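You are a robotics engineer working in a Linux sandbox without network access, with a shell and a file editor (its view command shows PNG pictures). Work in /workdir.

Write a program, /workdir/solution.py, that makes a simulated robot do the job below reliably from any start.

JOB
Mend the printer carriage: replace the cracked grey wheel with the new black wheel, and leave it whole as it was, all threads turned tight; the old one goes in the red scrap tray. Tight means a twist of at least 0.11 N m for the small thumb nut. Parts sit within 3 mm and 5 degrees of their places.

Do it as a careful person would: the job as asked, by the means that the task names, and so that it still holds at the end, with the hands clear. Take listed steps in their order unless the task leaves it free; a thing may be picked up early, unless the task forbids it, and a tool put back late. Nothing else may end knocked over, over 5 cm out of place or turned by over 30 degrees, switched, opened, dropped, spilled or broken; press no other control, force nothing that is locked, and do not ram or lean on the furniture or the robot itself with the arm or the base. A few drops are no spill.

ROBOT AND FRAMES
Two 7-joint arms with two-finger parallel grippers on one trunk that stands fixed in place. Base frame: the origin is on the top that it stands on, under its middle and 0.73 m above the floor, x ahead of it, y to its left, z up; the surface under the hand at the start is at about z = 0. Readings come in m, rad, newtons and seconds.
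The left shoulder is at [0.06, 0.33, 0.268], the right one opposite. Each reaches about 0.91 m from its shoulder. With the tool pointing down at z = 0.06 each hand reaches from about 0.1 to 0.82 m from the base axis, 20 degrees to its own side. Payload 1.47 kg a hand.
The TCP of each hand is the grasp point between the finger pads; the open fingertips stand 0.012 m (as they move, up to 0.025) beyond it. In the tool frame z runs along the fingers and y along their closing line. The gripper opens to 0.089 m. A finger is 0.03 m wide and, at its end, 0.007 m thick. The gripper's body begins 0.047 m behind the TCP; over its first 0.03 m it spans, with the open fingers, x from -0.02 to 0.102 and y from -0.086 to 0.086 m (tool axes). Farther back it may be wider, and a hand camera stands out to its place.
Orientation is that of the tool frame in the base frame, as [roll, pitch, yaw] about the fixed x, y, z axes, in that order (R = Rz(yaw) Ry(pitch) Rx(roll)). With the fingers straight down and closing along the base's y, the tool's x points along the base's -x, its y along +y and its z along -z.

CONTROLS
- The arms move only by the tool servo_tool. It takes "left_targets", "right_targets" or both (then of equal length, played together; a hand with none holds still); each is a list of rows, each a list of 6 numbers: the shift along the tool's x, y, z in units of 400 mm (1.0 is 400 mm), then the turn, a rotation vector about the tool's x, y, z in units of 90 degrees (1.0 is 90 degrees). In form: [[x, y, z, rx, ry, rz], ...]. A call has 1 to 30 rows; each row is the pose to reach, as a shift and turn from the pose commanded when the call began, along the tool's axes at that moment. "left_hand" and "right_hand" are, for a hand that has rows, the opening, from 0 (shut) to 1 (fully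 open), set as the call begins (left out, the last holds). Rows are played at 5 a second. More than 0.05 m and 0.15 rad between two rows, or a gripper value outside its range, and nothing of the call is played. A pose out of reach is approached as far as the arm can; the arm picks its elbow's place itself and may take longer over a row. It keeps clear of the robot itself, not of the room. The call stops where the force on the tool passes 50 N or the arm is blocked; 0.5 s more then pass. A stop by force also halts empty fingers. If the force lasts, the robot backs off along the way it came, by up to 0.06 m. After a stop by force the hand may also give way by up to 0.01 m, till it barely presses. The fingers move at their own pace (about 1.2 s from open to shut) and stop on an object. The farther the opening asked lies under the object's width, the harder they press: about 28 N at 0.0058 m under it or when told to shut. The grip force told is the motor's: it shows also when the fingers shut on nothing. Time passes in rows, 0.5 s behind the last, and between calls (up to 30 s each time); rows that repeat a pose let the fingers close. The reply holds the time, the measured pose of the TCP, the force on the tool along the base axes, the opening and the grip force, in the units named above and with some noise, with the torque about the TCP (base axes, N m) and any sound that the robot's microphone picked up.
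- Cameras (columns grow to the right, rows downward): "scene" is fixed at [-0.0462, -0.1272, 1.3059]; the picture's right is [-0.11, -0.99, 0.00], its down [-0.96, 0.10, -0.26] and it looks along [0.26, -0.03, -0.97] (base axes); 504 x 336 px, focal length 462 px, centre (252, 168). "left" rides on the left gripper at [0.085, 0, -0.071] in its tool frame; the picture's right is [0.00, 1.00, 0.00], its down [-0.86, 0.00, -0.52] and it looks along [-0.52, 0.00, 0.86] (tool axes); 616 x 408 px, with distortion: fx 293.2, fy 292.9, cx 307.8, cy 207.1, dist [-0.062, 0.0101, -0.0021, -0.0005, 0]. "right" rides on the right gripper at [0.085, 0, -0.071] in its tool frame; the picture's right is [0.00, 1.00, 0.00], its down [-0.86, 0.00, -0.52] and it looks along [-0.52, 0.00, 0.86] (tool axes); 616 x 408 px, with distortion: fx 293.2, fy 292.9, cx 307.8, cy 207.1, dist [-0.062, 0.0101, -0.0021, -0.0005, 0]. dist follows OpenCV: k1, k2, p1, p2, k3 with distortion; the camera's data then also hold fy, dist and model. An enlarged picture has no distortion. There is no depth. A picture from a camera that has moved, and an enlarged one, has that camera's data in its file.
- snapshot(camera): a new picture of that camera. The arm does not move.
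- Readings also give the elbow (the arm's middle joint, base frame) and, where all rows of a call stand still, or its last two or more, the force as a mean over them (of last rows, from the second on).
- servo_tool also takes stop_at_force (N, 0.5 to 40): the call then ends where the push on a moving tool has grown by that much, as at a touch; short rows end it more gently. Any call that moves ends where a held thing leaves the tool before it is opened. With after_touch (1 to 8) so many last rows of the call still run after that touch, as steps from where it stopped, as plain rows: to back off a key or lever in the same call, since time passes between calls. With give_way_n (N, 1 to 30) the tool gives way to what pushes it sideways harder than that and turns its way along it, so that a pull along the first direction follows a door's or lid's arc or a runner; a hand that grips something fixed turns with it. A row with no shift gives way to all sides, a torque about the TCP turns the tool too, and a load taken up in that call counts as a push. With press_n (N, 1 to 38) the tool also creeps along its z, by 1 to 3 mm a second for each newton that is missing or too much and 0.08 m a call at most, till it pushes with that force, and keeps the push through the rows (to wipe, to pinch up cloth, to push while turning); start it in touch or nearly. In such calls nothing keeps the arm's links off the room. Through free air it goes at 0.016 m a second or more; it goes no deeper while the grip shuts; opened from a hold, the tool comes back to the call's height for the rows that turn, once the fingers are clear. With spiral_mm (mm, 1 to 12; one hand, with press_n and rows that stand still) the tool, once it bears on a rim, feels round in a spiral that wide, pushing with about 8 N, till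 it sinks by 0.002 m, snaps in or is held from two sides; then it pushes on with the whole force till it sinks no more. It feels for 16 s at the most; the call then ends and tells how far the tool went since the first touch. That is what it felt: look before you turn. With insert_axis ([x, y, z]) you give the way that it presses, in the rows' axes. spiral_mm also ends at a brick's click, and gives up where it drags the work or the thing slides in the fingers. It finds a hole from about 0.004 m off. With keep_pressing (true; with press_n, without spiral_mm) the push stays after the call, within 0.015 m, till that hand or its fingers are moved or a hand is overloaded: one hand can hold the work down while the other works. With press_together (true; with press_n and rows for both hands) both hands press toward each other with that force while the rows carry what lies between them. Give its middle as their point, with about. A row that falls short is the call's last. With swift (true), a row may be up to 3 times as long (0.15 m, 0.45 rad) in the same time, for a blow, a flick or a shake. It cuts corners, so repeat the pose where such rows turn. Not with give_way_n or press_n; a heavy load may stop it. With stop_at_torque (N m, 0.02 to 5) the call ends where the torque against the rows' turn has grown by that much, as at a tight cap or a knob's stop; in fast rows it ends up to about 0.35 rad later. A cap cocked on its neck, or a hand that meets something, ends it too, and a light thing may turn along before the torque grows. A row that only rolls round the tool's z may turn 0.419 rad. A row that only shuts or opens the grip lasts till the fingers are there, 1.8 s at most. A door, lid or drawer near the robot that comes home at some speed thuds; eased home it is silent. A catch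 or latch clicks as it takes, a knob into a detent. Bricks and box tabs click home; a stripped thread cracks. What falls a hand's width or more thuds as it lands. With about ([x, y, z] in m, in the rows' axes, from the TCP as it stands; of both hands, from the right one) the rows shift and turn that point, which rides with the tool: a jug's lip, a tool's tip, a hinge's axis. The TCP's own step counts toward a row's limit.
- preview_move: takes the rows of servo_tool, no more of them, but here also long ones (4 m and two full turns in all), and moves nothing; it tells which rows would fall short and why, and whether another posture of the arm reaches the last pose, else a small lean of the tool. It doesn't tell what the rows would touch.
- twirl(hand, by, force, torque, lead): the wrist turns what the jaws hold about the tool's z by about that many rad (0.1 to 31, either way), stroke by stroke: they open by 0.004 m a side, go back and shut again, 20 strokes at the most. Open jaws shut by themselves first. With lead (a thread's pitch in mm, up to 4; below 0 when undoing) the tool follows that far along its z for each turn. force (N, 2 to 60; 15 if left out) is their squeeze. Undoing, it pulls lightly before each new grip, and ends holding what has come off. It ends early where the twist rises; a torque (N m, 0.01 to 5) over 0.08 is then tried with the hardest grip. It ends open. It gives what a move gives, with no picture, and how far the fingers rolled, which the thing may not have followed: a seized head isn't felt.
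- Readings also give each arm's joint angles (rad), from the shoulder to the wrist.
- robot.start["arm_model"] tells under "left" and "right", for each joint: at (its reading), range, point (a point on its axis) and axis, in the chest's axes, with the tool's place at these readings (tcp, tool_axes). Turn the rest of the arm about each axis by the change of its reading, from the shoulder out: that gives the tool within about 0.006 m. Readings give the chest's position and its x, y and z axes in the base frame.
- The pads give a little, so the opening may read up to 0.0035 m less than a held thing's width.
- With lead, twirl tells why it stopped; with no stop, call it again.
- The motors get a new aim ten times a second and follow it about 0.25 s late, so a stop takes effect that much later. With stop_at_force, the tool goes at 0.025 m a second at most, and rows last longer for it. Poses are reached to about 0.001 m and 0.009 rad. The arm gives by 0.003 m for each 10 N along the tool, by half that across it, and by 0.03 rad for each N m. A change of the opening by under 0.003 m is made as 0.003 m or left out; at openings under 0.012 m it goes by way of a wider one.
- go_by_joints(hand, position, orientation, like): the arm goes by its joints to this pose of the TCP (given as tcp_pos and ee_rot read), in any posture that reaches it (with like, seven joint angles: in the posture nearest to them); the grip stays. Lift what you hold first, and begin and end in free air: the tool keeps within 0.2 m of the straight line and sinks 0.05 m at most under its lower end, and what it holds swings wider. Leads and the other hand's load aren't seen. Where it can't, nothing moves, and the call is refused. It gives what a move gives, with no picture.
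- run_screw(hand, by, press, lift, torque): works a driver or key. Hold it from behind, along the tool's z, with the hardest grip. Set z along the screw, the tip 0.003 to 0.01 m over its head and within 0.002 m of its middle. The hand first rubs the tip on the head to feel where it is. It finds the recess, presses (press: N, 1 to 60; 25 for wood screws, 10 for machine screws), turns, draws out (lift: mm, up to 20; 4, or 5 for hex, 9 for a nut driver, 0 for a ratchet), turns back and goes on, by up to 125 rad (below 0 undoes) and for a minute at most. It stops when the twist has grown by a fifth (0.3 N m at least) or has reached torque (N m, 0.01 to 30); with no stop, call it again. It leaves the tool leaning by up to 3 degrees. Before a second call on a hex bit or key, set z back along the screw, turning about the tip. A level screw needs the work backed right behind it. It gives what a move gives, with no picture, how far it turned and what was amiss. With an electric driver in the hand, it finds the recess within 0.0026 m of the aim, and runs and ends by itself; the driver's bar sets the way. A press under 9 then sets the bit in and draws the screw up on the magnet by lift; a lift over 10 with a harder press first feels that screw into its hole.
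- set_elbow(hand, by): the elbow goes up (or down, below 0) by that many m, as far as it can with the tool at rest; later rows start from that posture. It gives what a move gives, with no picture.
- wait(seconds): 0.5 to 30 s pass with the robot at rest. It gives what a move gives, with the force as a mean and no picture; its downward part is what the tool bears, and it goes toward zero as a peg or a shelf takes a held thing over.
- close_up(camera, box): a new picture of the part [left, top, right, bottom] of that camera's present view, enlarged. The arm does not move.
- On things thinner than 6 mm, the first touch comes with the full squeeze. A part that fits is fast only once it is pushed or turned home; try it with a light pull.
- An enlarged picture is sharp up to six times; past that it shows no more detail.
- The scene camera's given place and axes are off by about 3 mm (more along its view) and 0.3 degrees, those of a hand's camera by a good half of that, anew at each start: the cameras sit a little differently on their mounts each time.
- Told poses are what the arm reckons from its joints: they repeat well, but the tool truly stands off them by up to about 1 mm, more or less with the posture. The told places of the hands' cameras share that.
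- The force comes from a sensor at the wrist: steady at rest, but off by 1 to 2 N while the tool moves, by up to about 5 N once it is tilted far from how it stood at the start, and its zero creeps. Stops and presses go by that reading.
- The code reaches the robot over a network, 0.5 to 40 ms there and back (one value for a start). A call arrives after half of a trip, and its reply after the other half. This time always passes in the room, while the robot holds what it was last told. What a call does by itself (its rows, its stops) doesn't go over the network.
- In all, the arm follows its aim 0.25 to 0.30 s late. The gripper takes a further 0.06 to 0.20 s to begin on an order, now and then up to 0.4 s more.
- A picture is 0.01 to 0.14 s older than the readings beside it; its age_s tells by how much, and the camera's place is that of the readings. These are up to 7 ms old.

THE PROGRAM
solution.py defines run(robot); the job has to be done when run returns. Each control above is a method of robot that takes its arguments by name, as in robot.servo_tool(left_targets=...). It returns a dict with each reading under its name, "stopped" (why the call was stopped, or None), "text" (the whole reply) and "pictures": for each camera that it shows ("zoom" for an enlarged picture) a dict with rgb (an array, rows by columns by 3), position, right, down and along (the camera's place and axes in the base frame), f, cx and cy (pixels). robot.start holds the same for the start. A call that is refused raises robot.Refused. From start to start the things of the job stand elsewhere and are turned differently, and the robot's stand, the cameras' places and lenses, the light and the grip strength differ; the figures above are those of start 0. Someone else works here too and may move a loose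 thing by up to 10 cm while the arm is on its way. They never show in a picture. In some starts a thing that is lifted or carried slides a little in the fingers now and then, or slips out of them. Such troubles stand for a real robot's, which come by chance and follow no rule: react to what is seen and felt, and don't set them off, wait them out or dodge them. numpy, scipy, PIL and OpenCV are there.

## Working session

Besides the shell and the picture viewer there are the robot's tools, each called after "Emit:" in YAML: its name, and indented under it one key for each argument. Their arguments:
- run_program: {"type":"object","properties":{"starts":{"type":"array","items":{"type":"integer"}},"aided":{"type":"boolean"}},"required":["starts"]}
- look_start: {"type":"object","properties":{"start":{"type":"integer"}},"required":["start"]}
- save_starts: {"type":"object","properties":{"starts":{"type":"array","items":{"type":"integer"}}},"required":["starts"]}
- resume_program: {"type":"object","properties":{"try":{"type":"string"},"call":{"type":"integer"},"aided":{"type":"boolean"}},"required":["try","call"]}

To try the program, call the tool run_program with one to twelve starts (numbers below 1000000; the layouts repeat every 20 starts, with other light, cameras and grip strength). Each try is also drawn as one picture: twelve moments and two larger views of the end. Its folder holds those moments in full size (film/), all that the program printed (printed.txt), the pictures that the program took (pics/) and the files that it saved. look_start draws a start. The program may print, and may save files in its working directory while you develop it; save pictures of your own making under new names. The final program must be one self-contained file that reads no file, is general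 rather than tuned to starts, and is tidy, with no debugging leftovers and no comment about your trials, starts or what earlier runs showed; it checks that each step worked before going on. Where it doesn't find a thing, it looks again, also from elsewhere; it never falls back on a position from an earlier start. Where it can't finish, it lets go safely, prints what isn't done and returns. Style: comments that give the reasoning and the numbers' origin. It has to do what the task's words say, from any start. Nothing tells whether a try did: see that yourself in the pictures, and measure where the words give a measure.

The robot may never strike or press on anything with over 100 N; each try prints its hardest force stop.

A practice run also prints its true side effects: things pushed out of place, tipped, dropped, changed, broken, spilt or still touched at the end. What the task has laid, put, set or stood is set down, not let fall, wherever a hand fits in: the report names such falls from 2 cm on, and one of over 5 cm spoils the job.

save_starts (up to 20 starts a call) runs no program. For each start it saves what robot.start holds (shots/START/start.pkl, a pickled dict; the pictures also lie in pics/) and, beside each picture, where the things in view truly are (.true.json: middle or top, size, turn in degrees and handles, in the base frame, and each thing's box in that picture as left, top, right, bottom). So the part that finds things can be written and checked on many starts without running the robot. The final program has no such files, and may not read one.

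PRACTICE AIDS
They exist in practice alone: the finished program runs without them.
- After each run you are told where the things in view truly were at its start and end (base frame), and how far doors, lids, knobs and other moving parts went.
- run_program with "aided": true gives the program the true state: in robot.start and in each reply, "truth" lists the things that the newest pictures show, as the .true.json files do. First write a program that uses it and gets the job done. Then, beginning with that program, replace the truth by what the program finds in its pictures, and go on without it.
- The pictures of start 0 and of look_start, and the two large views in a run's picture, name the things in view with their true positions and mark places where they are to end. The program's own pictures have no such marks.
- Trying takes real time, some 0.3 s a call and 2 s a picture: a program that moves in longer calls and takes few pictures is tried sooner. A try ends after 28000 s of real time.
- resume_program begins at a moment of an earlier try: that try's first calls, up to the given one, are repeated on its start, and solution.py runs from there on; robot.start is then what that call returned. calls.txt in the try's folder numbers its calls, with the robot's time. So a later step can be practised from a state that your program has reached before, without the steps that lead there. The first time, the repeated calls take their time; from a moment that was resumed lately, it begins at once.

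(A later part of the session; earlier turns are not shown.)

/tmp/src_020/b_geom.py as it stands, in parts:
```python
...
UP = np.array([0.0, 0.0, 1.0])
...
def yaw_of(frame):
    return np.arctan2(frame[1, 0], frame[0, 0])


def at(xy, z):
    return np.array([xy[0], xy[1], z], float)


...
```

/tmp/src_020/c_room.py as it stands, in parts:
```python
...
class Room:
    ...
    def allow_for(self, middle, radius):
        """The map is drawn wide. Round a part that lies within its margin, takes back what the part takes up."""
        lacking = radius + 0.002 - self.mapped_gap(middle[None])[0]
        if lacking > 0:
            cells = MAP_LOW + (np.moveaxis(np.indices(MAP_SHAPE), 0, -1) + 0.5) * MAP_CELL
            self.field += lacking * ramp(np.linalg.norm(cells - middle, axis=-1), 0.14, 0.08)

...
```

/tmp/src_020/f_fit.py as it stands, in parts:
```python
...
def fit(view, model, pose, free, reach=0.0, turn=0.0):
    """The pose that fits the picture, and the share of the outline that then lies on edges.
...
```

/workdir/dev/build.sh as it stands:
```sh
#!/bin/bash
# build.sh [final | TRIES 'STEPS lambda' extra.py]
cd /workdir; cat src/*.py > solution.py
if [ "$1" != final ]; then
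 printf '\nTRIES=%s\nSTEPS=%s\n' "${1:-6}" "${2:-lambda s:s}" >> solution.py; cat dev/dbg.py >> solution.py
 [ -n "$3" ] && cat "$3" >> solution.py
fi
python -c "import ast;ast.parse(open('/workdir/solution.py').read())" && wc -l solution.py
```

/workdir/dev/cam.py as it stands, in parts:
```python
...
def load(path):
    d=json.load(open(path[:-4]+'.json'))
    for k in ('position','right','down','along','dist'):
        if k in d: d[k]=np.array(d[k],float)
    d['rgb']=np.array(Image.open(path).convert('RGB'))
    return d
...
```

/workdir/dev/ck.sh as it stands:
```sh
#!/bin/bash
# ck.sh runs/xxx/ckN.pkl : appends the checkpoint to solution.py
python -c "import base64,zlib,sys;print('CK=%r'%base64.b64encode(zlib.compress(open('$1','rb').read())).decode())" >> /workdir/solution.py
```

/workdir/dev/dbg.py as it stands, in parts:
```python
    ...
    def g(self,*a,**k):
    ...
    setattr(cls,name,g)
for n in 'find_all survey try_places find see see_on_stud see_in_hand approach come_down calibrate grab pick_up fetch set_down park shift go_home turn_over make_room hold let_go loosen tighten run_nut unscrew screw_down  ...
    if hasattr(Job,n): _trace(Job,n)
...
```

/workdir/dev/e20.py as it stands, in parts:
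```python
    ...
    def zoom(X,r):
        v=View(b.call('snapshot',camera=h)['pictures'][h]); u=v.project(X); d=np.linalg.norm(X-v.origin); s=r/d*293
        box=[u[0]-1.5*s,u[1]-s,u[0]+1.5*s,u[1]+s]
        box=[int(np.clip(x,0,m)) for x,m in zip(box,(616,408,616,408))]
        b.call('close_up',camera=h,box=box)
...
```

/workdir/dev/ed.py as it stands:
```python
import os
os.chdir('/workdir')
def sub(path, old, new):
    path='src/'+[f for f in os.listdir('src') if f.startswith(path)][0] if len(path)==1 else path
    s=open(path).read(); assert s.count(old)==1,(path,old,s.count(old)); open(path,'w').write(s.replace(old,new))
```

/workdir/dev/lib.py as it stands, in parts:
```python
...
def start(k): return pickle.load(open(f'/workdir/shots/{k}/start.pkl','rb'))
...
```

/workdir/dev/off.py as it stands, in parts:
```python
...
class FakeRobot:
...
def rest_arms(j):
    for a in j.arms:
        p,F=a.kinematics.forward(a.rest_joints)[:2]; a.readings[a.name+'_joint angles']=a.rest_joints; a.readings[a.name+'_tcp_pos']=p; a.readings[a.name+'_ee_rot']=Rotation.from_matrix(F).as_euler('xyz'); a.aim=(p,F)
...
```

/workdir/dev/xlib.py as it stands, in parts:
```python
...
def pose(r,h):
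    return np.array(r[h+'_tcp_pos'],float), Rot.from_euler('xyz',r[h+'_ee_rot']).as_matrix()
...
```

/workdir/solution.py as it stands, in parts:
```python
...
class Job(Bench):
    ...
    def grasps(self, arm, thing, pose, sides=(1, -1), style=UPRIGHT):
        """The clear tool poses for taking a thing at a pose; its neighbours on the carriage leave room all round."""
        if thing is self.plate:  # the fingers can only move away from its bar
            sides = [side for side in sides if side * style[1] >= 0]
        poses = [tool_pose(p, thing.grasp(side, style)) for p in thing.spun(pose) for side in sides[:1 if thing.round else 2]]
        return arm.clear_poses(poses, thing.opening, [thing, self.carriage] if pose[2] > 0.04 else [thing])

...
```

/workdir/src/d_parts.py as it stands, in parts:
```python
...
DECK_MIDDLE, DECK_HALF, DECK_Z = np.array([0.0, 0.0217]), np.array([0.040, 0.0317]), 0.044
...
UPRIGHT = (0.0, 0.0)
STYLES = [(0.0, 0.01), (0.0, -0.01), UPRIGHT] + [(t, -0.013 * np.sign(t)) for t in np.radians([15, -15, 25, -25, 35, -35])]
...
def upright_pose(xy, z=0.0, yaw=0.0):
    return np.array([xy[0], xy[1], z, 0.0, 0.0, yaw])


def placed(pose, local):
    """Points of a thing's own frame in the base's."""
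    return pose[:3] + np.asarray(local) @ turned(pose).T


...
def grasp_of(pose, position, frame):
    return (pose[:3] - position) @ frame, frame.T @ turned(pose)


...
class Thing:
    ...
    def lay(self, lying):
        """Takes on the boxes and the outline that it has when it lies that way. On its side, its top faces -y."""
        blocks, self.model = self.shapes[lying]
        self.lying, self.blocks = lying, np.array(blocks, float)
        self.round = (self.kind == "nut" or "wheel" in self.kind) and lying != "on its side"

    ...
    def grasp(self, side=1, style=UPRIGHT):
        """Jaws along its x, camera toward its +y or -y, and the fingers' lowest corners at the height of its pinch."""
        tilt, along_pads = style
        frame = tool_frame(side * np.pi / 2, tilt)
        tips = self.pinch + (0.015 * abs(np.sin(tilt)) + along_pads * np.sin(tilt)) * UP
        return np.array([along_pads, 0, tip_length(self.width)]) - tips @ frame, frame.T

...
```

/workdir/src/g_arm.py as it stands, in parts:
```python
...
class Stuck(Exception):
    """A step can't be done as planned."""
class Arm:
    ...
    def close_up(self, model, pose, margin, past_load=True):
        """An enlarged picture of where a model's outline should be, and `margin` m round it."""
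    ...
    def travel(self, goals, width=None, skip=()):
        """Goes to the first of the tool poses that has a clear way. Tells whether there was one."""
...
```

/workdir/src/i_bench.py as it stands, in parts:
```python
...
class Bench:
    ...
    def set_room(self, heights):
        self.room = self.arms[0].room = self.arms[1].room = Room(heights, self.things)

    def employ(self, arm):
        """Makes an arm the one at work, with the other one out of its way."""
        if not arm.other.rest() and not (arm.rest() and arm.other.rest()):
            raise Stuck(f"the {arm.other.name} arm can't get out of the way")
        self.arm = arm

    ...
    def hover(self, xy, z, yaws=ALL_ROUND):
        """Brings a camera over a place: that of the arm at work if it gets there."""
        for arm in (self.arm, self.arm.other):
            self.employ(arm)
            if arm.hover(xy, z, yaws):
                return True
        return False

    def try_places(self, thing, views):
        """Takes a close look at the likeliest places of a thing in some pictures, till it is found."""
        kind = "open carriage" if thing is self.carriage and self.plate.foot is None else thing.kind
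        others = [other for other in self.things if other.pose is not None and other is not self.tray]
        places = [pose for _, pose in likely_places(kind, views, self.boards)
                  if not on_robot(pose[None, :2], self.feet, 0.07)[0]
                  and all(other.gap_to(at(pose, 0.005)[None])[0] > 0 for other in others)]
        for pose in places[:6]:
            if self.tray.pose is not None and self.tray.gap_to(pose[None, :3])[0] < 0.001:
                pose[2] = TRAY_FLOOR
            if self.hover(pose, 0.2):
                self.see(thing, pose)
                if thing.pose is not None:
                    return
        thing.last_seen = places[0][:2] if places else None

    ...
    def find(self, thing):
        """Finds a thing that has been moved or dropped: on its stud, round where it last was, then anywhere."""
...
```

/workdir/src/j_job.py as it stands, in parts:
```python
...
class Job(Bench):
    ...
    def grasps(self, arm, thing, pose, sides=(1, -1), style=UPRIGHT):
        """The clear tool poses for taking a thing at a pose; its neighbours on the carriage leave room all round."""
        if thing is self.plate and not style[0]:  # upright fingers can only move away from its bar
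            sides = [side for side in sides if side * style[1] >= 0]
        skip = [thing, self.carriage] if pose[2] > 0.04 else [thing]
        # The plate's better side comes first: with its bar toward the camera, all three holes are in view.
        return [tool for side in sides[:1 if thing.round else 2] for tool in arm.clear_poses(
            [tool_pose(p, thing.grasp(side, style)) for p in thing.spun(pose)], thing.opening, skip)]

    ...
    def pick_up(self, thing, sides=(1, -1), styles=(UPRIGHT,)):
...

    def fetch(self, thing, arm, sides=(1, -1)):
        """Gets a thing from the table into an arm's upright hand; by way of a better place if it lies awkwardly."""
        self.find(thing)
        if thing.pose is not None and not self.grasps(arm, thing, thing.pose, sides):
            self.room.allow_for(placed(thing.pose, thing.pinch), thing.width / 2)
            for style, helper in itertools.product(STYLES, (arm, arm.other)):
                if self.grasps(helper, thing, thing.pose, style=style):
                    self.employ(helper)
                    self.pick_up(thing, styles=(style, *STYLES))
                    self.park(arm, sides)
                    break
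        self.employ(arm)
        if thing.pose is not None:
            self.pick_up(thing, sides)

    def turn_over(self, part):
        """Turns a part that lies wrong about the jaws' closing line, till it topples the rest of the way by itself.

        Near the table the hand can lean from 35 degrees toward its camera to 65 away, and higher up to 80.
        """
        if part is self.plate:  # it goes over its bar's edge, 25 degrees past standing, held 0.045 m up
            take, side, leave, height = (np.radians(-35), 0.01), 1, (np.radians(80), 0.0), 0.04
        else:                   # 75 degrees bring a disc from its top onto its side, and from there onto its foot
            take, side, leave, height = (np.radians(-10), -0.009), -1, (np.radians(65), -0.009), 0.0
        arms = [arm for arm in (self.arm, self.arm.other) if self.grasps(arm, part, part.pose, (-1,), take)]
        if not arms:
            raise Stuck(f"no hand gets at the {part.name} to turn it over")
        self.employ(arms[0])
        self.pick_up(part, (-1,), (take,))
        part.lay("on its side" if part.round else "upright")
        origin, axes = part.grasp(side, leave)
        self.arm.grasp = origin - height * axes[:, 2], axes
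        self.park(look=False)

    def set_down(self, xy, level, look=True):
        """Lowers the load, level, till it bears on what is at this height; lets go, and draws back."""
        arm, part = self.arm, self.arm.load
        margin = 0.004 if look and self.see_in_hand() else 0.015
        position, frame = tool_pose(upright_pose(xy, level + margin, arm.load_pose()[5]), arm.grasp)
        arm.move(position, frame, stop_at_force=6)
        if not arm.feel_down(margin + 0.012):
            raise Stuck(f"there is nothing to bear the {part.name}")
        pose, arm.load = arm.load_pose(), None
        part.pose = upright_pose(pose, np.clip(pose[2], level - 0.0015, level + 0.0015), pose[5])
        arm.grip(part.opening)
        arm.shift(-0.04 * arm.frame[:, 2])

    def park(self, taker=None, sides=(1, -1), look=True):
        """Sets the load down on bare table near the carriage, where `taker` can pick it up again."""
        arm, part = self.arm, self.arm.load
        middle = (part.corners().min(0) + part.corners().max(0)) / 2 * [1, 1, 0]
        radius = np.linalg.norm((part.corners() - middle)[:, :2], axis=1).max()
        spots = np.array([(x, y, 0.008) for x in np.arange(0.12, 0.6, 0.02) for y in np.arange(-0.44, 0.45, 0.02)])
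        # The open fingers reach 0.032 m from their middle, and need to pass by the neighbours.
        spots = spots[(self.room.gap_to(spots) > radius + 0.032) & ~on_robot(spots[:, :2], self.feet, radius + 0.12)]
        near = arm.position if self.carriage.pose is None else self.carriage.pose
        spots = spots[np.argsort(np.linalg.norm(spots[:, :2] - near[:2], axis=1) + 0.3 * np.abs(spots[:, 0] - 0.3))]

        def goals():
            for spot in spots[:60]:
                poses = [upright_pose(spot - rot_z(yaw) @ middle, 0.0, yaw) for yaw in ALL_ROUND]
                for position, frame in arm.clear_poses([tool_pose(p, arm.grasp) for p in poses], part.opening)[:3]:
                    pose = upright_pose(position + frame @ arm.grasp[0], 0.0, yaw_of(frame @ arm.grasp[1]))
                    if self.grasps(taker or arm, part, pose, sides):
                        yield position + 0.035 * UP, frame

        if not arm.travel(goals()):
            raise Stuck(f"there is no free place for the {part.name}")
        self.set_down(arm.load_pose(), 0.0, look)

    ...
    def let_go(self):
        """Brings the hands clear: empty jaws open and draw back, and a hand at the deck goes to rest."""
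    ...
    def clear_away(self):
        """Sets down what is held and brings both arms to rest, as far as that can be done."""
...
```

```bash
cd /workdir; cat > /tmp/e3.py <<'E'
exec(open('/workdir/dev/ed.py').read())
sub('j','''        if thing is self.plate and not style[0]:  # upright fingers can only move away from its bar
''','''        if thing is self.plate:  # the fingers can only move away from its bar
''')
sub('j','''        Near the table the hand can lean from 35 degrees toward its camera to 65 away, and higher up to 80.
        """
        if part is self.plate:  # it goes over its bar's edge, 25 degrees past standing, held 0.045 m up
            take, side, leave, height = (np.radians(-35), 0.01), 1, (np.radians(80), 0.0), 0.04
        else:                   # 75 degrees bring a disc from its top onto its side, and from there onto its foot
            take, side, leave, height = (np.radians(-10), -0.009), -1, (np.radians(65), -0.009), 0.0
''','''        At the table the hand can lean from -40 degrees, where its camera gets low, to 65; 0.02 m higher, to 75.
        """
        if part is self.plate:  # 115 degrees stand it on its bar's edge, well past its tipping point
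            take, side, leave, beside = (np.radians(-40), -0.008), 1, (np.radians(75), 0.0), (0, 0.018, 0.02)
        else:                   # 75 degrees bring a disc from its top onto its side, and from there onto its foot
            take, side, leave, beside = (np.radians(-10), -0.009), -1, (np.radians(65), -0.009), (0, 0, 0)
''')
sub('j','''        self.arm.grasp = origin - height * axes[:, 2], axes
''','''        self.arm.grasp = origin - axes @ beside, axes  # where it will come to lie
''')
E
python /tmp/e3.py; cat > dev/x1.py <<'E'

def experiment(j):
    def truth_of(part,near):
        r=j.arm.readings.get('truth',[]); key='nut' if part.kind=='nut' else 'back plate'
        c=[t for t in r if key in t['name']]
        t=min(c,key=lambda t:np.linalg.norm(np.array(t['centre'][:2])-near[:2])); print(_S['n'],{k:t[k] for k in('centre','yaw','tilt')}); return t
    see0=Job.see
    def see(self,thing,guess,*a):
        if thing.lying=='upright' and not getattr(thing,'odd',0): return see0(self,thing,guess,*a)
        v=self.arm.close_up(thing.model,guess,0.016); t=truth_of(thing,guess); _pk.dump((v,t,guess,thing.name,thing.odd),open(f"v{_S['n']}.pkl",'wb'))
        if thing is self.plate:
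            thing.pose=fit(v,thing.model,guess,(0.01,0.01,0,0,0,0.3),0.012,0.3)[0]
        else: thing.pose=upright_pose(t['centre'],0,guess[5])
        return v
    Job.see=see
    def looks(part):
        y=yaw_of(j.arm.frame)
        for k in (0,1.3,-1.3):
            if j.hover(part.pose,0.2,y+k+np.array([0,.2,-.2])): j.see(part,part.pose)
    def go(part,lying,real):
        part.lay(lying); part.odd=getattr(part,'odd',0) or 'upright'
        j.turn_over(part); part.odd=real; j.let_go(); looks(part)
    n=j.nuts[0]
    for part,seq in ((n,(('upside down','side rev'),('on its side','top'),('upside down','side'),('on its side','upright'))),(j.plate,(('upside down','top'),('upside down','upright')))):
        try:
            for lying,real in seq: go(part,lying,real)
        except Stuck as e: print('stuck',e); j.clear_away()
E
dev/build.sh 4 'lambda s:s' dev/x1.py; dev/ck.sh runs/020_start34/ck297.pkl; sed -n 296,299p runs/020_start34/calls.txt; grep -E "^29[5-8] " runs/020_start34/log.txt | cut -c1-150
cat > dev/t15.py <<'E'
exec(open('/workdir/dev/off.py').read())
def jobck(f,k):
    S=pickle.load(open(f,'rb')); r=FakeRobot(k%20); r.start.update({a:b for a,b in S['start'].items() if a!='pictures'}); j=Job(r)
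    for t,d in zip(j.things,S['things']): t.__dict__.update(d)
    j.set_room(S['H']); rest_arms(j); j.arm=j.arms[S['arm']]; j.worker=j.arm; return j
if __name__=='__main__':
    j=jobck('runs/020_start34/ck297.pkl',34)
    def trav(goals,*a,**k):
        t=time.time(); g=next(iter(goals),None); print('goal',g and (g[0],g[1][:,2]),time.time()-t); return False
    for part,ly in ((j.nuts[0],'upside down'),(j.nuts[0],'on its side'),(j.plate,'upside down')):
        part.lay(ly); p0=part.pose
        def pick(p,s,st): print(len(j.grasps(j.arm,p,p.pose,s,st[0]))); j.arm.load=p; p.pose=None; j.arm.travel=trav
        j.pick_up=pick; j.employ=lambda a:setattr(j,'arm',a)
        try: j.turn_over(part)
        except Stuck as e: print(e)
        part.pose=p0; j.arm.load=None
E
python dev/t15.py
```

```text
2202 solution.py
296 552.5 s servo_tool
297 554.2 s servo_tool
298 555.6 s servo_tool
299 557.5 s servo_tool
295 551 1523|    # se r force=4.0 n=8 P 275.7,37.0,28.2 45 F 0.5,0.4,-0.5 T -0.01 w 0.0168 stopped in row 7 (right hand): the force on the tool change
296 552 1524|    # se r hand=0.326 n=1 P 275.0,36.3,28.1 45 F 0.2,0.5,-0.9 T 0.0 w 0.0291  |J 0.61,0.26,0.41,2.41,-0.22,0.50,0.42
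297 554 1525|    # se r n=2 P 276.1,37.2,67.9 45 F 0.4,0.5,-0.8 T -0.01 w 0.0291  |J 0.58,0.15,0.46,2.40,-0.12,0.61,0.34
297 554 1525| > pick_out_old 
297 554 1525|  > approach  carriage . 0.0291
297 554 1526|   ~ travel right <4> 0.0291
298 556 1526|    # se r hand=0.327 n=3 P 276.0,36.4,169.8 45 F 0.7,0.5,-0.7 T 0.01 w 0.0291  |J 0.56,-0.09,0.47,2.30,0.04,0.91,0.22
9
goal (array([0.204, 0.069, 0.062]), array([ 0.785, -0.453, -0.423])) 3.6508052349090576
there is no free place for the thumb nut 1
no hand gets at the thumb nut 1 to turn it over
no hand gets at the back plate to turn it over
```

```bash
cd /workdir; cat > /tmp/e4.py <<'E'
exec(open('/workdir/dev/ed.py').read())
s=open('src/j_job.py').read()
a=s.index('    def fetch(self'); b=s.index('    def set_down(self')
s=s[:a]+'''    def take(self, thing, arm, sides, style):
        """Picks a thing up in a certain grasp; by way of a better place if it lies awkwardly for that."""
        if not self.grasps(arm, thing, thing.pose, sides, style):
            self.room.allow_for(placed(thing.pose, thing.pinch), thing.width / 2)
            for makeshift, helper in itertools.product(STYLES, (arm, arm.other)):
                if self.grasps(helper, thing, thing.pose, style=makeshift):
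                    self.employ(helper)
                    self.pick_up(thing, styles=(makeshift, *STYLES))
                    self.park(arm, sides, style)
                    break
        self.employ(arm)
        self.pick_up(thing, sides, (style,))

    def turn_over(self, part, arm):
        """Turns a part that lies wrong about the jaws' closing line, till it topples the rest of the way by itself.

        At the table the hand can lean from -40 degrees, where its camera gets low, to 65; 0.02 m higher, to 75.
        """
        if part is self.plate:  # 115 degrees stand it on its bar's edge, well past its tipping point
            take, side, leave, beside = (np.radians(-40), -0.008), 1, (np.radians(75), 0.0), (0, 0.018, 0.02)
        else:                   # 75 degrees bring a disc from its top onto its side, and from there onto its foot
            take, side, leave, beside = (np.radians(-10), -0.009), -1, (np.radians(65), -0.009), (0, 0, 0)
        self.take(part, arm, (-1,), take)
        part.lay("on its side" if part.round else "upright")
        origin, axes = part.grasp(side, leave)
        arm.grasp = origin - axes @ beside, axes  # where it will come to lie
        self.park(arm, *([] if part.lying == "upright" else [(-1,), take]), look=False)
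        self.inspect(part, part.pose)

    def fetch(self, thing, arm, sides=(1, -1)):
        """Gets a thing from the table into an arm's upright hand, the right way up; unless it is back on its stud."""
        for _ in range(6):
            self.find(thing)
            if thing.foot is not None:
                return
            if thing.lying == "upright":
                return self.take(thing, arm, sides, UPRIGHT)
            self.turn_over(thing, arm)
        raise Stuck(f"the {thing.name} won't lie the right way up")

'''+s[b:]
open('src/j_job.py','w').write(s)
sub('j','def park(self, taker=None, sides=(1, -1), look=True):','def park(self, taker=None, sides=(1, -1), style=UPRIGHT, look=True):')
sub('j','if self.grasps(taker or arm, part, pose, sides):','if self.grasps(taker or arm, part, pose, sides, style):')
sub('i','''            if self.hover(pose, 0.2):
                self.see(thing, pose)
                if thing.pose is not None:
                    return
''','''            self.inspect(thing, pose)
            if thing.pose is not None:
                return
''')
sub('i','''    def try_places(self, thing, views):''','''    def inspect(self, thing, pose):
        """Looks from above whether a thing is at a place, and which way up."""
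        thing.pose, thing.last_seen = None, pose[:2]
        if self.hover(pose, 0.2):
            self.see(thing, pose)

    def try_places(self, thing, views):''')
sub('dev/x1.py','j.turn_over(part); part.odd=real; j.let_go(); looks(part)','j.inspect=lambda *a:None; j.turn_over(part,j.arm); part.odd=real; j.let_go(); looks(part)')
sub('dev/dbg.py',"go_home turn_over","go_home turn_over take inspect")
E
python /tmp/e4.py; cat > dev/t16.py <<'E'
exec(open('/workdir/dev/t15.py').read().split("if __name__")[0])
j=jobck('runs/020_start34/ck297.pkl',34); j.employ=lambda a:setattr(j,'arm',a); j.inspect=lambda *a:None
def trav(goals,*a,**k):
    t=time.time(); g=next(iter(goals),None); print(' goal',g and (g[0],g[1][:,2]),round(time.time()-t,1)); j.g=g; return g is not None
def pick(p,sides=(1,-1),styles=(UPRIGHT,)):
    P=[q for st in styles for q in j.grasps(j.arm,p,p.pose,sides,st)]; print(' pick',j.arm.name,len(P),P[0][1][:,2]); j.arm.load=p; j.arm.grasp=grasp_of(p.pose,*P[0]); p.pose=None
def setd(xy,level,look=True):
    a=j.arm; pos,F=j.g; a.load.pose=upright_pose(pos+F@a.grasp[0],0,yaw_of(F@a.grasp[1])); print(' set',a.load.pose[[0,1,5]]); a.load=None
j.pick_up=pick; j.set_down=setd
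for a in j.arms: a.travel=trav
W=j.arm
for part,ly in ((j.nuts[0],'upside down'),(j.nuts[0],'on its side'),(j.nuts[1],'on its side'),(j.plate,'upside down'),(j.plate,'upside down')):
    part.lay(ly); print(part.name,ly)
    try: j.turn_over(part,W)
    except Stuck as e: print(e)
E
python dev/t16.py
```

```text
thumb nut 1 upside down
 pick right 9 [-0.168  0.045 -0.985]
 goal (array([0.204, 0.069, 0.062]), array([ 0.785, -0.453, -0.423])) 2.7
 set [0.22  0.06  1.047]
thumb nut 1 on its side
 pick right 1 [-0.15   0.087 -0.985]
 goal (array([0.184, 0.069, 0.062]), array([ 0.785, -0.453, -0.423])) 2.9
 set [0.2   0.06  1.047]
thumb nut 2 on its side
 pick right 10 [ 0.  0. -1.]
 goal (array([ 0.29 , -0.043,  0.063]), array([ 0.,  0., -1.])) 2.1
 set [ 0.28  -0.04   1.309]
 pick right 1 [-0.168  0.045 -0.985]
 goal None 4.2
there is no free place for the thumb nut 2
back plate upside down
 pick right 5 [ 0.  0. -1.]
 goal (array([0.284, 0.02 , 0.063]), array([ 0.,  0., -1.])) 1.3
 set [ 0.278  0.02  -1.571]
 pick right 1 [ 0.643 -0.    -0.766]
 goal (array([0.312, 0.008, 0.079]), array([ 0.683, -0.683, -0.259])) 0.9
 set [ 0.305  0.015 -2.356]
back plate upside down
 pick right 1 [ 0.455 -0.455 -0.766]
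 goal (array([0.312, 0.008, 0.079]), array([ 0.683, -0.683, -0.259])) 0.8
 set [ 0.305  0.015 -2.356]
```

```bash
cd /workdir; cat > /tmp/e5.py <<'E'
exec(open('/workdir/dev/ed.py').read())
sub('j','''        near = arm.position if self.carriage.pose is None else self.carriage.pose
        spots = spots[np.argsort(np.linalg.norm(spots[:, :2] - near[:2], axis=1) + 0.3 * np.abs(spots[:, 0] - 0.3))]
''','''        # The carriage may yet swing round and creep: its corners then sweep 0.08 m from its middle.
        near = arm.position if self.carriage.pose is None else placed(self.carriage.pose, at(DECK_MIDDLE, 0))
        away = np.linalg.norm(spots[:, :2] - near[:2], axis=1)
        spots = spots[np.argsort(away + 0.3 * np.abs(spots[:, 0] - 0.3) + (away < 0.08 + radius + 0.032))]
''')
sub('j','for spot in spots[:60]:','for spot in spots:')
sub('j','''for p in poses], part.opening)[:3]:
                    pose = upright_pose(position + frame @ arm.grasp[0], 0.0, yaw_of(frame @ arm.grasp[1]))
                    if self.grasps(taker or arm, part, pose, sides, style):
                        yield position + 0.035 * UP, frame

        if not arm.travel(goals()):''','''for p in poses], part.opening)[:8]:
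                    pose = upright_pose(position + frame @ arm.grasp[0], 0.0, yaw_of(frame @ arm.grasp[1]))
                    if self.grasps(taker or arm, part, pose, sides, style):
                        yield position + 0.035 * UP, frame

        if not arm.travel(itertools.islice(goals(), 60)):''')
E
python /tmp/e5.py; python dev/t16.py; dev/build.sh 4 'lambda s:s' dev/x1.py; dev/ck.sh runs/020_start34/ck297.pkl
```

```text
thumb nut 1 upside down
 pick right 9 [-0.168  0.045 -0.985]
 goal (array([0.204, 0.069, 0.062]), array([ 0.785, -0.453, -0.423])) 1.8
 set [0.22  0.06  1.047]
thumb nut 1 on its side
 pick right 1 [-0.15   0.087 -0.985]
 goal (array([0.184, 0.069, 0.062]), array([ 0.785, -0.453, -0.423])) 1.9
 set [0.2   0.06  1.047]
thumb nut 2 on its side
 pick right 10 [ 0.  0. -1.]
 goal (array([ 0.29 , -0.04 ,  0.063]), array([ 0.,  0., -1.])) 0.1
 set [ 0.3   -0.04  -1.571]
 pick right 1 [ 0.174 -0.    -0.985]
 goal (array([0.127, 0.093, 0.062]), array([ 0.641, -0.641, -0.423])) 4.1
 set [0.14  0.08  0.785]
back plate upside down
 pick right 5 [ 0.  0. -1.]
 goal (array([0.284, 0.02 , 0.063]), array([ 0.,  0., -1.])) 0.1
 set [ 0.278  0.02  -1.571]
 pick right 1 [ 0.643 -0.    -0.766]
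 goal (array([0.312, 0.008, 0.079]), array([ 0.683, -0.683, -0.259])) 0.2
 set [ 0.305  0.015 -2.356]
back plate upside down
 pick right 1 [ 0.455 -0.455 -0.766]
 goal (array([0.312, 0.008, 0.079]), array([ 0.683, -0.683, -0.259])) 0.2
 set [ 0.305  0.015 -2.356]
2215 solution.py
```

Emit:
resume_program:
  try: "020_start34"
  call: 297
  aided: true

```text
start 34: the program ran to its end; ended at 560 s after 4 calls; force stops 0; side effects: none; picture: runs/021_start34/film.png
truly, at the start (base frame, m): print head middle [0.135, -0.117, 0.044], turned -90.0 degrees; black wheel middle [0.331, -0.233, 0.005], turned 70.0 degrees; black wheel middle [0.167, -0.089, 0.059], turned -90.0 degrees; back plate middle [0.146, -0.117, 0.07], turned -90.0 degrees; small thumb nut middle [0.124, -0.117, 0.084], turned -90.0 degrees; small thumb nut middle [0.167, -0.089, 0.084], turned -90.0 degrees; small thumb nut middle [0.167, -0.145, 0.084], turned -90.0 degrees; cracked grey wheel middle [0.124, -0.117, 0.059], turned -90.0 degrees; red scrap tray top [0.369, -0.141, 0.004], turned -97.0 degrees; leaflet middle [0.559, -0.252, 0.133], turned -94.0 degrees; red scrap tray middle [0.369, -0.141, 0.012], turned -97.0 degrees; resin bishop middle [0.445, 0.17, 0.028], turned 180.0 degrees; resin pawn middle [0.37, 0.17, 0.022], turned 180.0 degrees; brown flat box left back ear middle [0.395, -0.688, 0.002], turned to 0.0 degrees (shut 90.0, open 0.0); brown flat box left side middle [0.283, -0.688, 0.002], turned to 0.0 degrees (shut 90.0, open 0.0); resin rook middle [0.425, 0.245, 0.025], turned 180.0 degrees
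truly, at the end (base frame, m): print head middle [0.192, -0.127, 0.044], turned -60.0 degrees; spacer middle [0.182, -0.132, 0.05], turned -60.0 degrees; black wheel middle [0.331, -0.233, 0.005], turned 70.0 degrees; spacer middle [0.206, -0.087, 0.05], turned -60.0 degrees; black wheel middle [0.206, -0.087, 0.059], turned -60.0 degrees; spacer middle [0.234, -0.135, 0.05], turned -60.0 degrees; black wheel middle [0.234, -0.135, 0.059], turned -60.0 degrees; back plate middle [0.279, 0.041, 0.006], turned -45.0 degrees; small thumb nut middle [0.28, -0.058, 0.007], turned -24.0 degrees; small thumb nut middle [0.26, -0.199, 0.007], turned 35.0 degrees; small thumb nut middle [0.2, -0.019, 0.007], turned 67.0 degrees; cracked grey wheel middle [0.182, -0.132, 0.059], turned -60.0 degrees; red scrap tray top [0.369, -0.141, 0.004], turned -97.0 degrees; red scrap tray middle [0.369, -0.141, 0.012], turned -97.0 degrees; resin pawn middle [0.37, 0.17, 0.022], turned 180.0 degrees; resin bishop middle [0.445, 0.17, 0.028], turned 180.0 degrees
truly, parts that move: brown flat box left back ear turns from 90 (shut) to 0 (open) degrees: 0 at the start, 0 to 0 on the way, 0 at the end; brown flat box left side turns from 90 (shut) to 0 (open) degrees: 0 at the start, 0 to 0 on the way, 0 at the end; brown flat box left lid wing turns from 90 (shut) to 0 (open) degrees: 0 at the start, 0 to 0 on the way, 0 at the end
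301 {'centre': [0.28, -0.058, 0.007], 'yaw': -24.0, 'tilt': 0}
pproach
    self.see(thing, planned)
    ~~~~~~~~^^^^^^^^^^^^^^^^
  File "solution.py", line 2198, in see
    v=self.arm.close_up(thing.model,guess,0.016); t=truth_of(thing,guess); _pk.dump((v,t,guess,thing.name,thing.odd),open(f"v{_S['n']}.pkl",'wb'))
                                                                           ~~~~~~~~^^^^^^^^^^^^^^^^^^^^^^^^^^^^^^^^^^^^^^^^^^^^^^^^^^^^^^^^^^^^^^^
_pickle.PicklingError: Can't pickle <class '<run_path>.View'>: import of module '<run_path>' failed

calls 301 clock 560.0 real 1578
```

```bash
cd /workdir; sed -i 's/_pk.dump((v,t,guess/_pk.dump((dict(v.__dict__),t,guess/' dev/x1.py; grep -c "v.__dict__" dev/x1.py; dev/build.sh 4 'lambda s:s' dev/x1.py; dev/ck.sh runs/020_start34/ck297.pkl; ls runs | tail -3
```

```text
1
2215 solution.py
020_start34
020_start36
021_start34
```

Emit:
resume_program:
  try: "020_start34"
  call: 297
  aided: true

```text
start 34: the program ran to its end; ended at 655 s after 52 calls; force stops 0; side effects: none; picture: runs/022_start34/film.png
truly, at the start (base frame, m): print head middle [0.135, -0.117, 0.044], turned -90.0 degrees; black wheel middle [0.331, -0.233, 0.005], turned 70.0 degrees; black wheel middle [0.167, -0.089, 0.059], turned -90.0 degrees; back plate middle [0.146, -0.117, 0.07], turned -90.0 degrees; small thumb nut middle [0.124, -0.117, 0.084], turned -90.0 degrees; small thumb nut middle [0.167, -0.089, 0.084], turned -90.0 degrees; small thumb nut middle [0.167, -0.145, 0.084], turned -90.0 degrees; cracked grey wheel middle [0.124, -0.117, 0.059], turned -90.0 degrees; red scrap tray top [0.369, -0.141, 0.004], turned -97.0 degrees; leaflet middle [0.559, -0.252, 0.133], turned -94.0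 degrees; red scrap tray middle [0.369, -0.141, 0.012], turned -97.0 degrees; resin bishop middle [0.445, 0.17, 0.028], turned 180.0 degrees; resin pawn middle [0.37, 0.17, 0.022], turned 180.0 degrees; brown flat box left back ear middle [0.395, -0.688, 0.002], turned to 0.0 degrees (shut 90.0, open 0.0); brown flat box left side middle [0.283, -0.688, 0.002], turned to 0.0 degrees (shut 90.0, open 0.0); resin rook middle [0.425, 0.245, 0.025], turned 180.0 degrees
truly, at the end (base frame, m): 
truly, parts that move: brown flat box left back ear turns from 90 (shut) to 0 (open) degrees: 0 at the start, 0 to 0 on the way, 0 at the end; brown flat box left side turns from 90 (shut) to 0 (open) degrees: 0 at the start, 0 to 0 on the way, 0 at the end
301 {'centre': [0.28, -0.058, 0.007], 'yaw': -24.0, 'tilt': 0}
321 {'centre': [0.222, 0.062, 0.011], 'yaw': 91.0, 'tilt': 90}
324 {'centre': [0.222, 0.062, 0.011], 'yaw': 91.0, 'tilt': 90}
327 {'centre': [0.222, 0.062, 0.011], 'yaw': 91.0, 'tilt': 90}
330 {'centre': [0.222, 0.062, 0.011], 'yaw': 91.0, 'tilt': 90}
lution.py", line 2198, in see
    v=self.arm.close_up(thing.model,guess,0.016); t=truth_of(thing,guess); _pk.dump((dict(v.__dict__),t,guess,thing.name,thing.odd),open(f"v{_S['n']}.pkl",'wb'))
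                                                    ~~~~~~~~^^^^^^^^^^^^^
  File "solution.py", line 2194, in truth_of
    t=min(c,key=lambda t:np.linalg.norm(np.array(t['centre'][:2])-near[:2])); print(_S['n'],{k:t[k] for k in('centre','yaw','tilt')}); return t
ValueError: min() iterable argument is empty

calls 349 clock 654.9 real 105
```

```bash
cd /workdir; grep -vE " fit | travel |~ (True|False)" runs/022_start34/log.txt | sed 's/|J/ J/' | cut -c1-230 | sed -n '1,200p' | grep -E "#|@|!!" | cut -c1-200 | tail -44
```

```text
306 566 10|     # se r hand=0.18 n=1 P 289.1,-48.5,30.0 45 F 0.3,0.2,-1.2 T 0.02 w 0.0219   J 0.50,0.17,0.38,2.48,-0.07,0.68,0.15
307 567 11|    # se r n=2 P 293.1,-45.2,69.9 45 F 0.0,-0.1,-1.9 T 0.01 w 0.0219   J 0.48,0.07,0.39,2.44,-0.01,0.81,0.10
308 572 19|    # se r n=3 P 292.8,-45.1,144.8 45 F 0.3,0.2,-1.8 T 0.0 w 0.0219   J 0.48,-0.10,0.39,2.37,0.06,1.04,0.04
309 577 25|    # se r n=20 P 240.4,55.1,144.5 166 F 2.2,0.3,-2.6 T 0.08 w 0.0219   J 0.27,0.64,0.60,1.77,0.42,1.60,-2.29
310 578 26|    # se r n=1 P 238.5,60.0,145.3 -180 F 2.6,0.1,-2.5 T 0.03 w 0.0219   J 0.25,0.69,0.62,1.75,0.43,1.62,-2.39
311 582 30|    # se r force=8 n=3 P 238.7,59.7,61.1 -180 F 2.1,0.2,-2.5 T 0.05 w 0.0219   J 0.31,0.85,0.55,1.73,0.38,1.50,-2.46
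312 583 31|    # se r force=6 n=1 P 238.2,59.4,42.3 -180 F 2.1,0.2,-2.3 T 0.04 w 0.0219   J 0.32,0.89,0.54,1.72,0.36,1.47,-2.48
313 587 36|    # se r force=4.0 n=20 P 238.4,59.7,29.4 -180 F 2.3,0.1,-1.8 T 0.07 w 0.0219 stopped in row 14 (right hand): the force on the tool changed by as much as was asked; the commanded pose now
314 588 37|    # se r hand=0.382 n=1 P 238.4,59.7,29.4 -180 F 2.2,0.2,-2.0 T 0.05 w 0.0339   J 0.33,0.92,0.53,1.71,0.35,1.45,-2.48
315 589 38|    # se r n=2 P 275.0,58.6,46.5 -180 F 2.0,0.1,-2.3 T 0.06 w 0.0339   J 0.31,0.95,0.53,1.58,0.33,1.56,-2.46
316 589 38|  # se r hand=0.382 n=1 P 274.8,59.4,46.6 -180 F 2.0,0.2,-2.1 T 0.05 w 0.0339   J 0.31,0.95,0.53,1.58,0.33,1.56,-2.46
317 590 39|  # se r n=1 P 292.3,59.2,54.8 180 F 1.9,0.3,-2.6 T 0.07 w 0.0339   J 0.30,0.96,0.52,1.51,0.31,1.61,-2.45
318 592 40|  # se r n=4 P 292.1,58.7,145.7 180 F 2.2,0.1,-2.3 T 0.04 w 0.0339   J 0.25,0.80,0.59,1.54,0.37,1.73,-2.37
319 593 41|  # se r hand=1.0 n=2 P 292.2,59.0,199.9 180 F 2.2,0.4,-2.3 T 0.08 w 0.0888   J 0.23,0.72,0.62,1.51,0.41,1.81,-2.31
320 596 43|  # se r hand=1.0 n=9 P 220.3,60.1,200.2 -169 F 0.4,0.3,-1.4 T 0.0 w 0.0888   J 0.39,-0.18,0.76,2.26,0.15,1.01,-2.28
321 596 43| @ clos r he 192,-127,44/-60 wh 331,-233,5/70 wh 206,-87,59/-60 wh 234,-135,59/-60 pl 279,41,6/-45 nu 222,62,11/91/t90 nu 260,-199,7/35 nu 200,-19,7/67 GW 182,-132,59/-60 tr 369,-141,4/-97
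322 600 47|  # se r hand=1.0 n=20 P 218.9,35.2,199.7 45 F 0.2,0.3,-1.2 T 0.01 w 0.0888   J 0.02,-0.43,1.05,2.33,0.42,1.08,0.04
323 605 50|  # se r hand=1.0 n=19 P 218.0,12.7,199.9 -94 F 0.4,0.6,-1.4 T 0.0 w 0.0888   J -0.30,-0.96,1.16,2.34,0.86,1.40,2.07
324 605 50| @ clos r he 192,-127,44/-60 wh 331,-233,5/70 wh 206,-87,59/-60 wh 234,-135,59/-60 pl 279,41,6/-45 nu 222,62,11/91/t90 nu 260,-199,7/35 nu 200,-19,7/67 GW 182,-132,59/-60 tr 369,-141,4/-97 
325 610 53|  # se r hand=1.0 n=20 P 221.2,50.8,199.7 51 F 0.0,0.3,-1.2 T 0.01 w 0.0888   J -0.02,-0.36,1.10,2.28,0.37,1.06,-0.02
326 611 54|  # se r hand=1.0 n=6 P 222.2,61.9,199.7 94 F 0.4,0.2,-1.1 T 0.0 w 0.0888   J 0.09,-0.24,1.04,2.25,0.24,1.03,-0.66
327 611 54| @ clos r he 192,-127,44/-60 wh 331,-233,5/70 wh 206,-87,59/-60 wh 234,-135,59/-60 pl 279,41,6/-45 nu 222,62,11/91/t90 nu 260,-199,7/35 nu 200,-19,7/67 GW 182,-132,59/-60 tr 369,-141,4/-97
328 614 56|      # se r hand=0.382 n=12 P 198.8,62.5,200.3 -180 F 0.1,0.5,-0.2 T -0.01 w 0.0345   J 0.39,-0.28,0.87,2.33,0.07,0.94,-1.93
329 619 60|      # se r force=8 hand=0.382 n=4 P 198.0,62.0,88.9 -180 F 0.1,0.4,-0.5 T -0.01 w 0.0345   J 0.31,0.06,0.98,2.46,-0.37,0.63,-1.57
330 619 60|     @ clos r he 192,-127,44/-60 wh 331,-233,5/70 wh 206,-87,59/-60 wh 234,-135,59/-60 pl 279,41,6/-45 nu 222,62,11/91/t90 nu 260,-199,7/35 nu 200,-19,7/67 GW 182,-132,59/-60 tr 369,-141,4/
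331 620 61|      # se r force=8 n=1 P 202.5,61.8,89.3 -180 F 0.4,0.3,-0.7 T -0.01 w 0.0345   J 0.30,0.06,0.97,2.46,-0.37,0.63,-1.57
332 622 62|      # se r force=8 n=1 P 202.9,62.3,64.9 180 F 0.1,0.5,-0.5 T -0.01 w 0.0345   J 0.30,0.18,0.96,2.46,-0.58,0.60,-1.41
333 623 63|     # se r force=8 n=2 P 207.9,62.0,34.2 180 F 0.2,0.2,-0.7 T 0.0 w 0.0345   J 0.38,0.30,0.84,2.44,-0.77,0.57,-1.27
334 624 63|     # se r force=8 n=1 P 208.5,61.7,30.2 180 F -0.4,0.3,-0.5 T 0.0 w 0.0345   J 0.39,0.31,0.83,2.44,-0.80,0.56,-1.26
335 626 65|     # se r hand=0.18 n=1 P 208.6,61.7,30.3 180 F 0.1,0.5,-0.4 T -0.01 w 0.0216   J 0.39,0.32,0.83,2.43,-0.78,0.57,-1.27
336 627 66|    # se r n=2 P 204.6,61.9,69.6 180 F 0.4,0.6,-1.0 T -0.02 w 0.0216   J 0.28,0.17,0.98,2.45,-0.55,0.62,-1.44
337 634 82|    # se r n=3 P 203.8,62.0,145.3 180 F 0.3,0.4,-1.2 T -0.01 w 0.0216   J 0.26,-0.17,1.02,2.41,-0.04,0.77,-1.84
338 637 86|    # se r n=11 P 219.6,80.4,145.1 180 F 2.3,0.0,-2.7 T 0.03 w 0.0216   J 0.17,0.76,0.79,1.76,0.37,1.54,-2.29
339 641 90|    # se r force=8 n=3 P 218.3,80.0,62.4 -180 F 2.5,0.2,-2.7 T 0.06 w 0.0216   J 0.23,0.92,0.72,1.75,0.29,1.42,-2.35
340 642 92|    # se r force=6 n=1 P 219.0,79.9,41.3 -180 F 2.6,0.2,-2.9 T 0.06 w 0.0216   J 0.24,0.96,0.70,1.73,0.27,1.40,-2.37
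341 646 96|    # se r force=4.0 n=20 P 218.4,80.2,27.4 -180 F 2.6,0.2,-2.0 T 0.06 w 0.0216 stopped in row 15 (right hand): the force on the tool changed by as much as was asked; the commanded pose now
342 647 97|    # se r hand=0.382 n=1 P 218.4,80.2,27.4 -180 F 2.4,0.2,-2.2 T 0.04 w 0.0339   J 0.25,0.99,0.69,1.72,0.26,1.38,-2.38
343 648 98|    # se r n=2 P 254.3,79.8,43.9 -180 F 2.0,0.0,-2.7 T 0.04 w 0.0339   J 0.24,1.02,0.68,1.60,0.24,1.49,-2.36
344 649 99|  # se r hand=0.382 n=1 P 254.5,80.1,44.2 -180 F 2.3,0.1,-2.4 T 0.05 w 0.0339   J 0.24,1.02,0.68,1.60,0.24,1.49,-2.36
345 650 99|  # se r n=1 P 271.9,79.7,52.2 -180 F 2.4,0.4,-2.3 T 0.09 w 0.0339   J 0.24,1.03,0.68,1.53,0.23,1.54,-2.35
346 651 100|  # se r n=4 P 271.7,79.9,145.7 -180 F 2.6,0.3,-2.7 T 0.07 w 0.0339   J 0.18,0.86,0.76,1.56,0.30,1.66,-2.27
347 652 101|  # se r hand=1.0 n=2 P 272.0,79.8,200.0 -180 F 2.4,0.7,-2.4 T 0.11 w 0.0885   J 0.15,0.79,0.81,1.53,0.35,1.74,-2.21
348 655 104|  # se r hand=1.0 n=9 P 199.1,80.5,200.2 -168 F 0.5,0.5,-1.3 T 0.0 w 0.0885   J 0.20,-0.17,1.01,2.22,0.17,1.02,-2.24
349 655 105| @ clos r 
```

View /workdir/runs/022_start34/film.png

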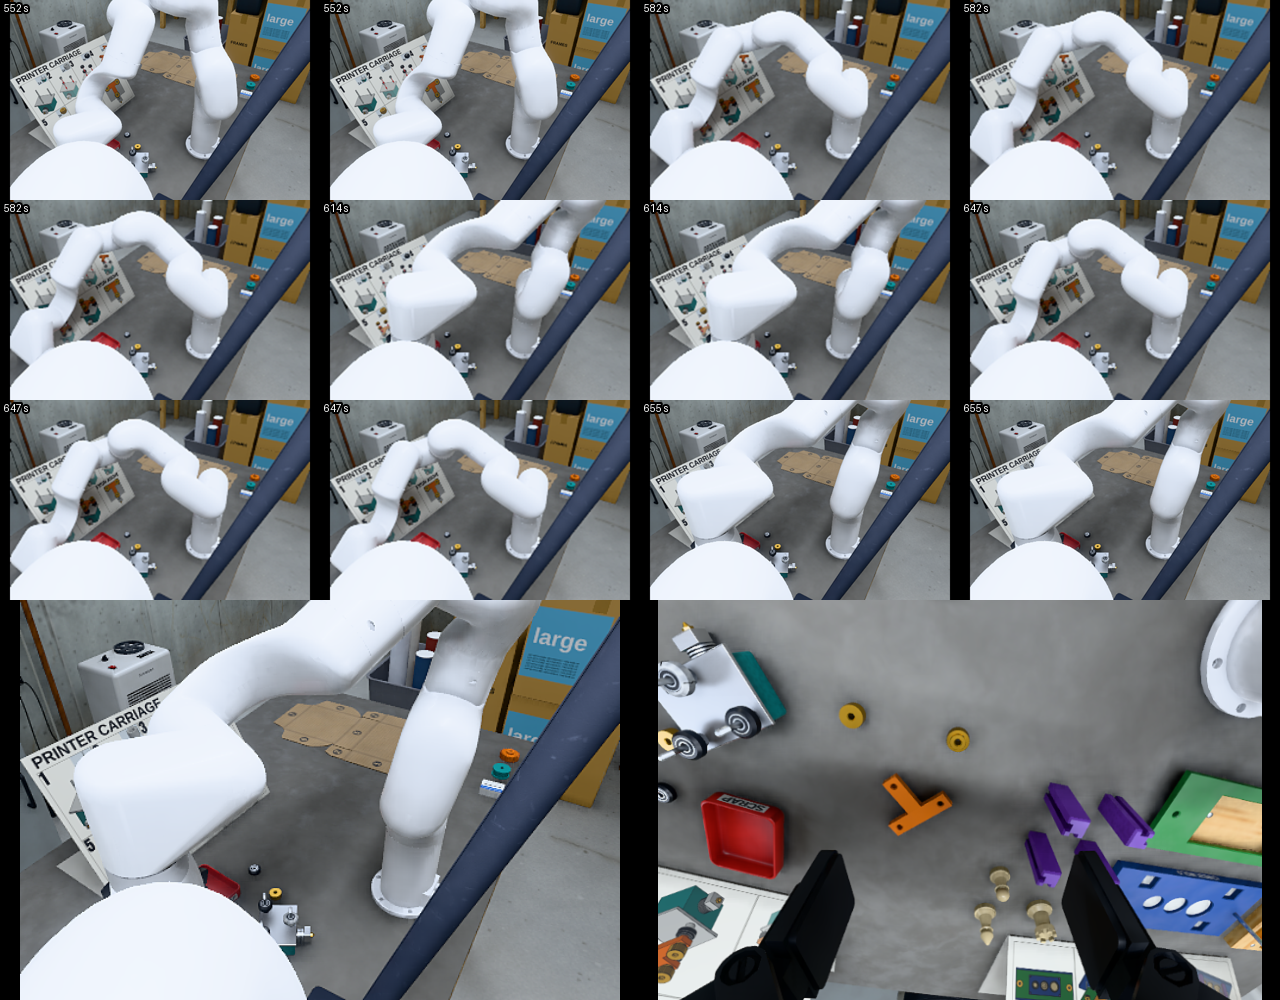

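```bash
cd /workdir; ls runs/022_start34/pics runs/022_start34/*.pkl | tr '\n' ' '; python - <<'E'
import cv2,numpy as np,glob
fs=sorted(glob.glob('runs/022_start34/pics/*zoom.png'))[-6:]
ims=[cv2.imread(f)[:,104:512] for f in fs]
cv2.imwrite('/tmp/a.png',np.vstack([np.hstack(ims[:3]),np.hstack(ims[3:])]))
E
```

```text
runs/022_start34/v301.pkl runs/022_start34/v321.pkl runs/022_start34/v324.pkl runs/022_start34/v327.pkl runs/022_start34/v330.pkl  runs/022_start34/pics: 345_zoom.json 345_zoom.png 366_zoom.json 366_zoom.png 369_zoom.json 369_zoom.png 372_zoom.json 372_zoom.png 376_zoom.json 376_zoom.png 396_zoom.json 396_zoom.png 
```

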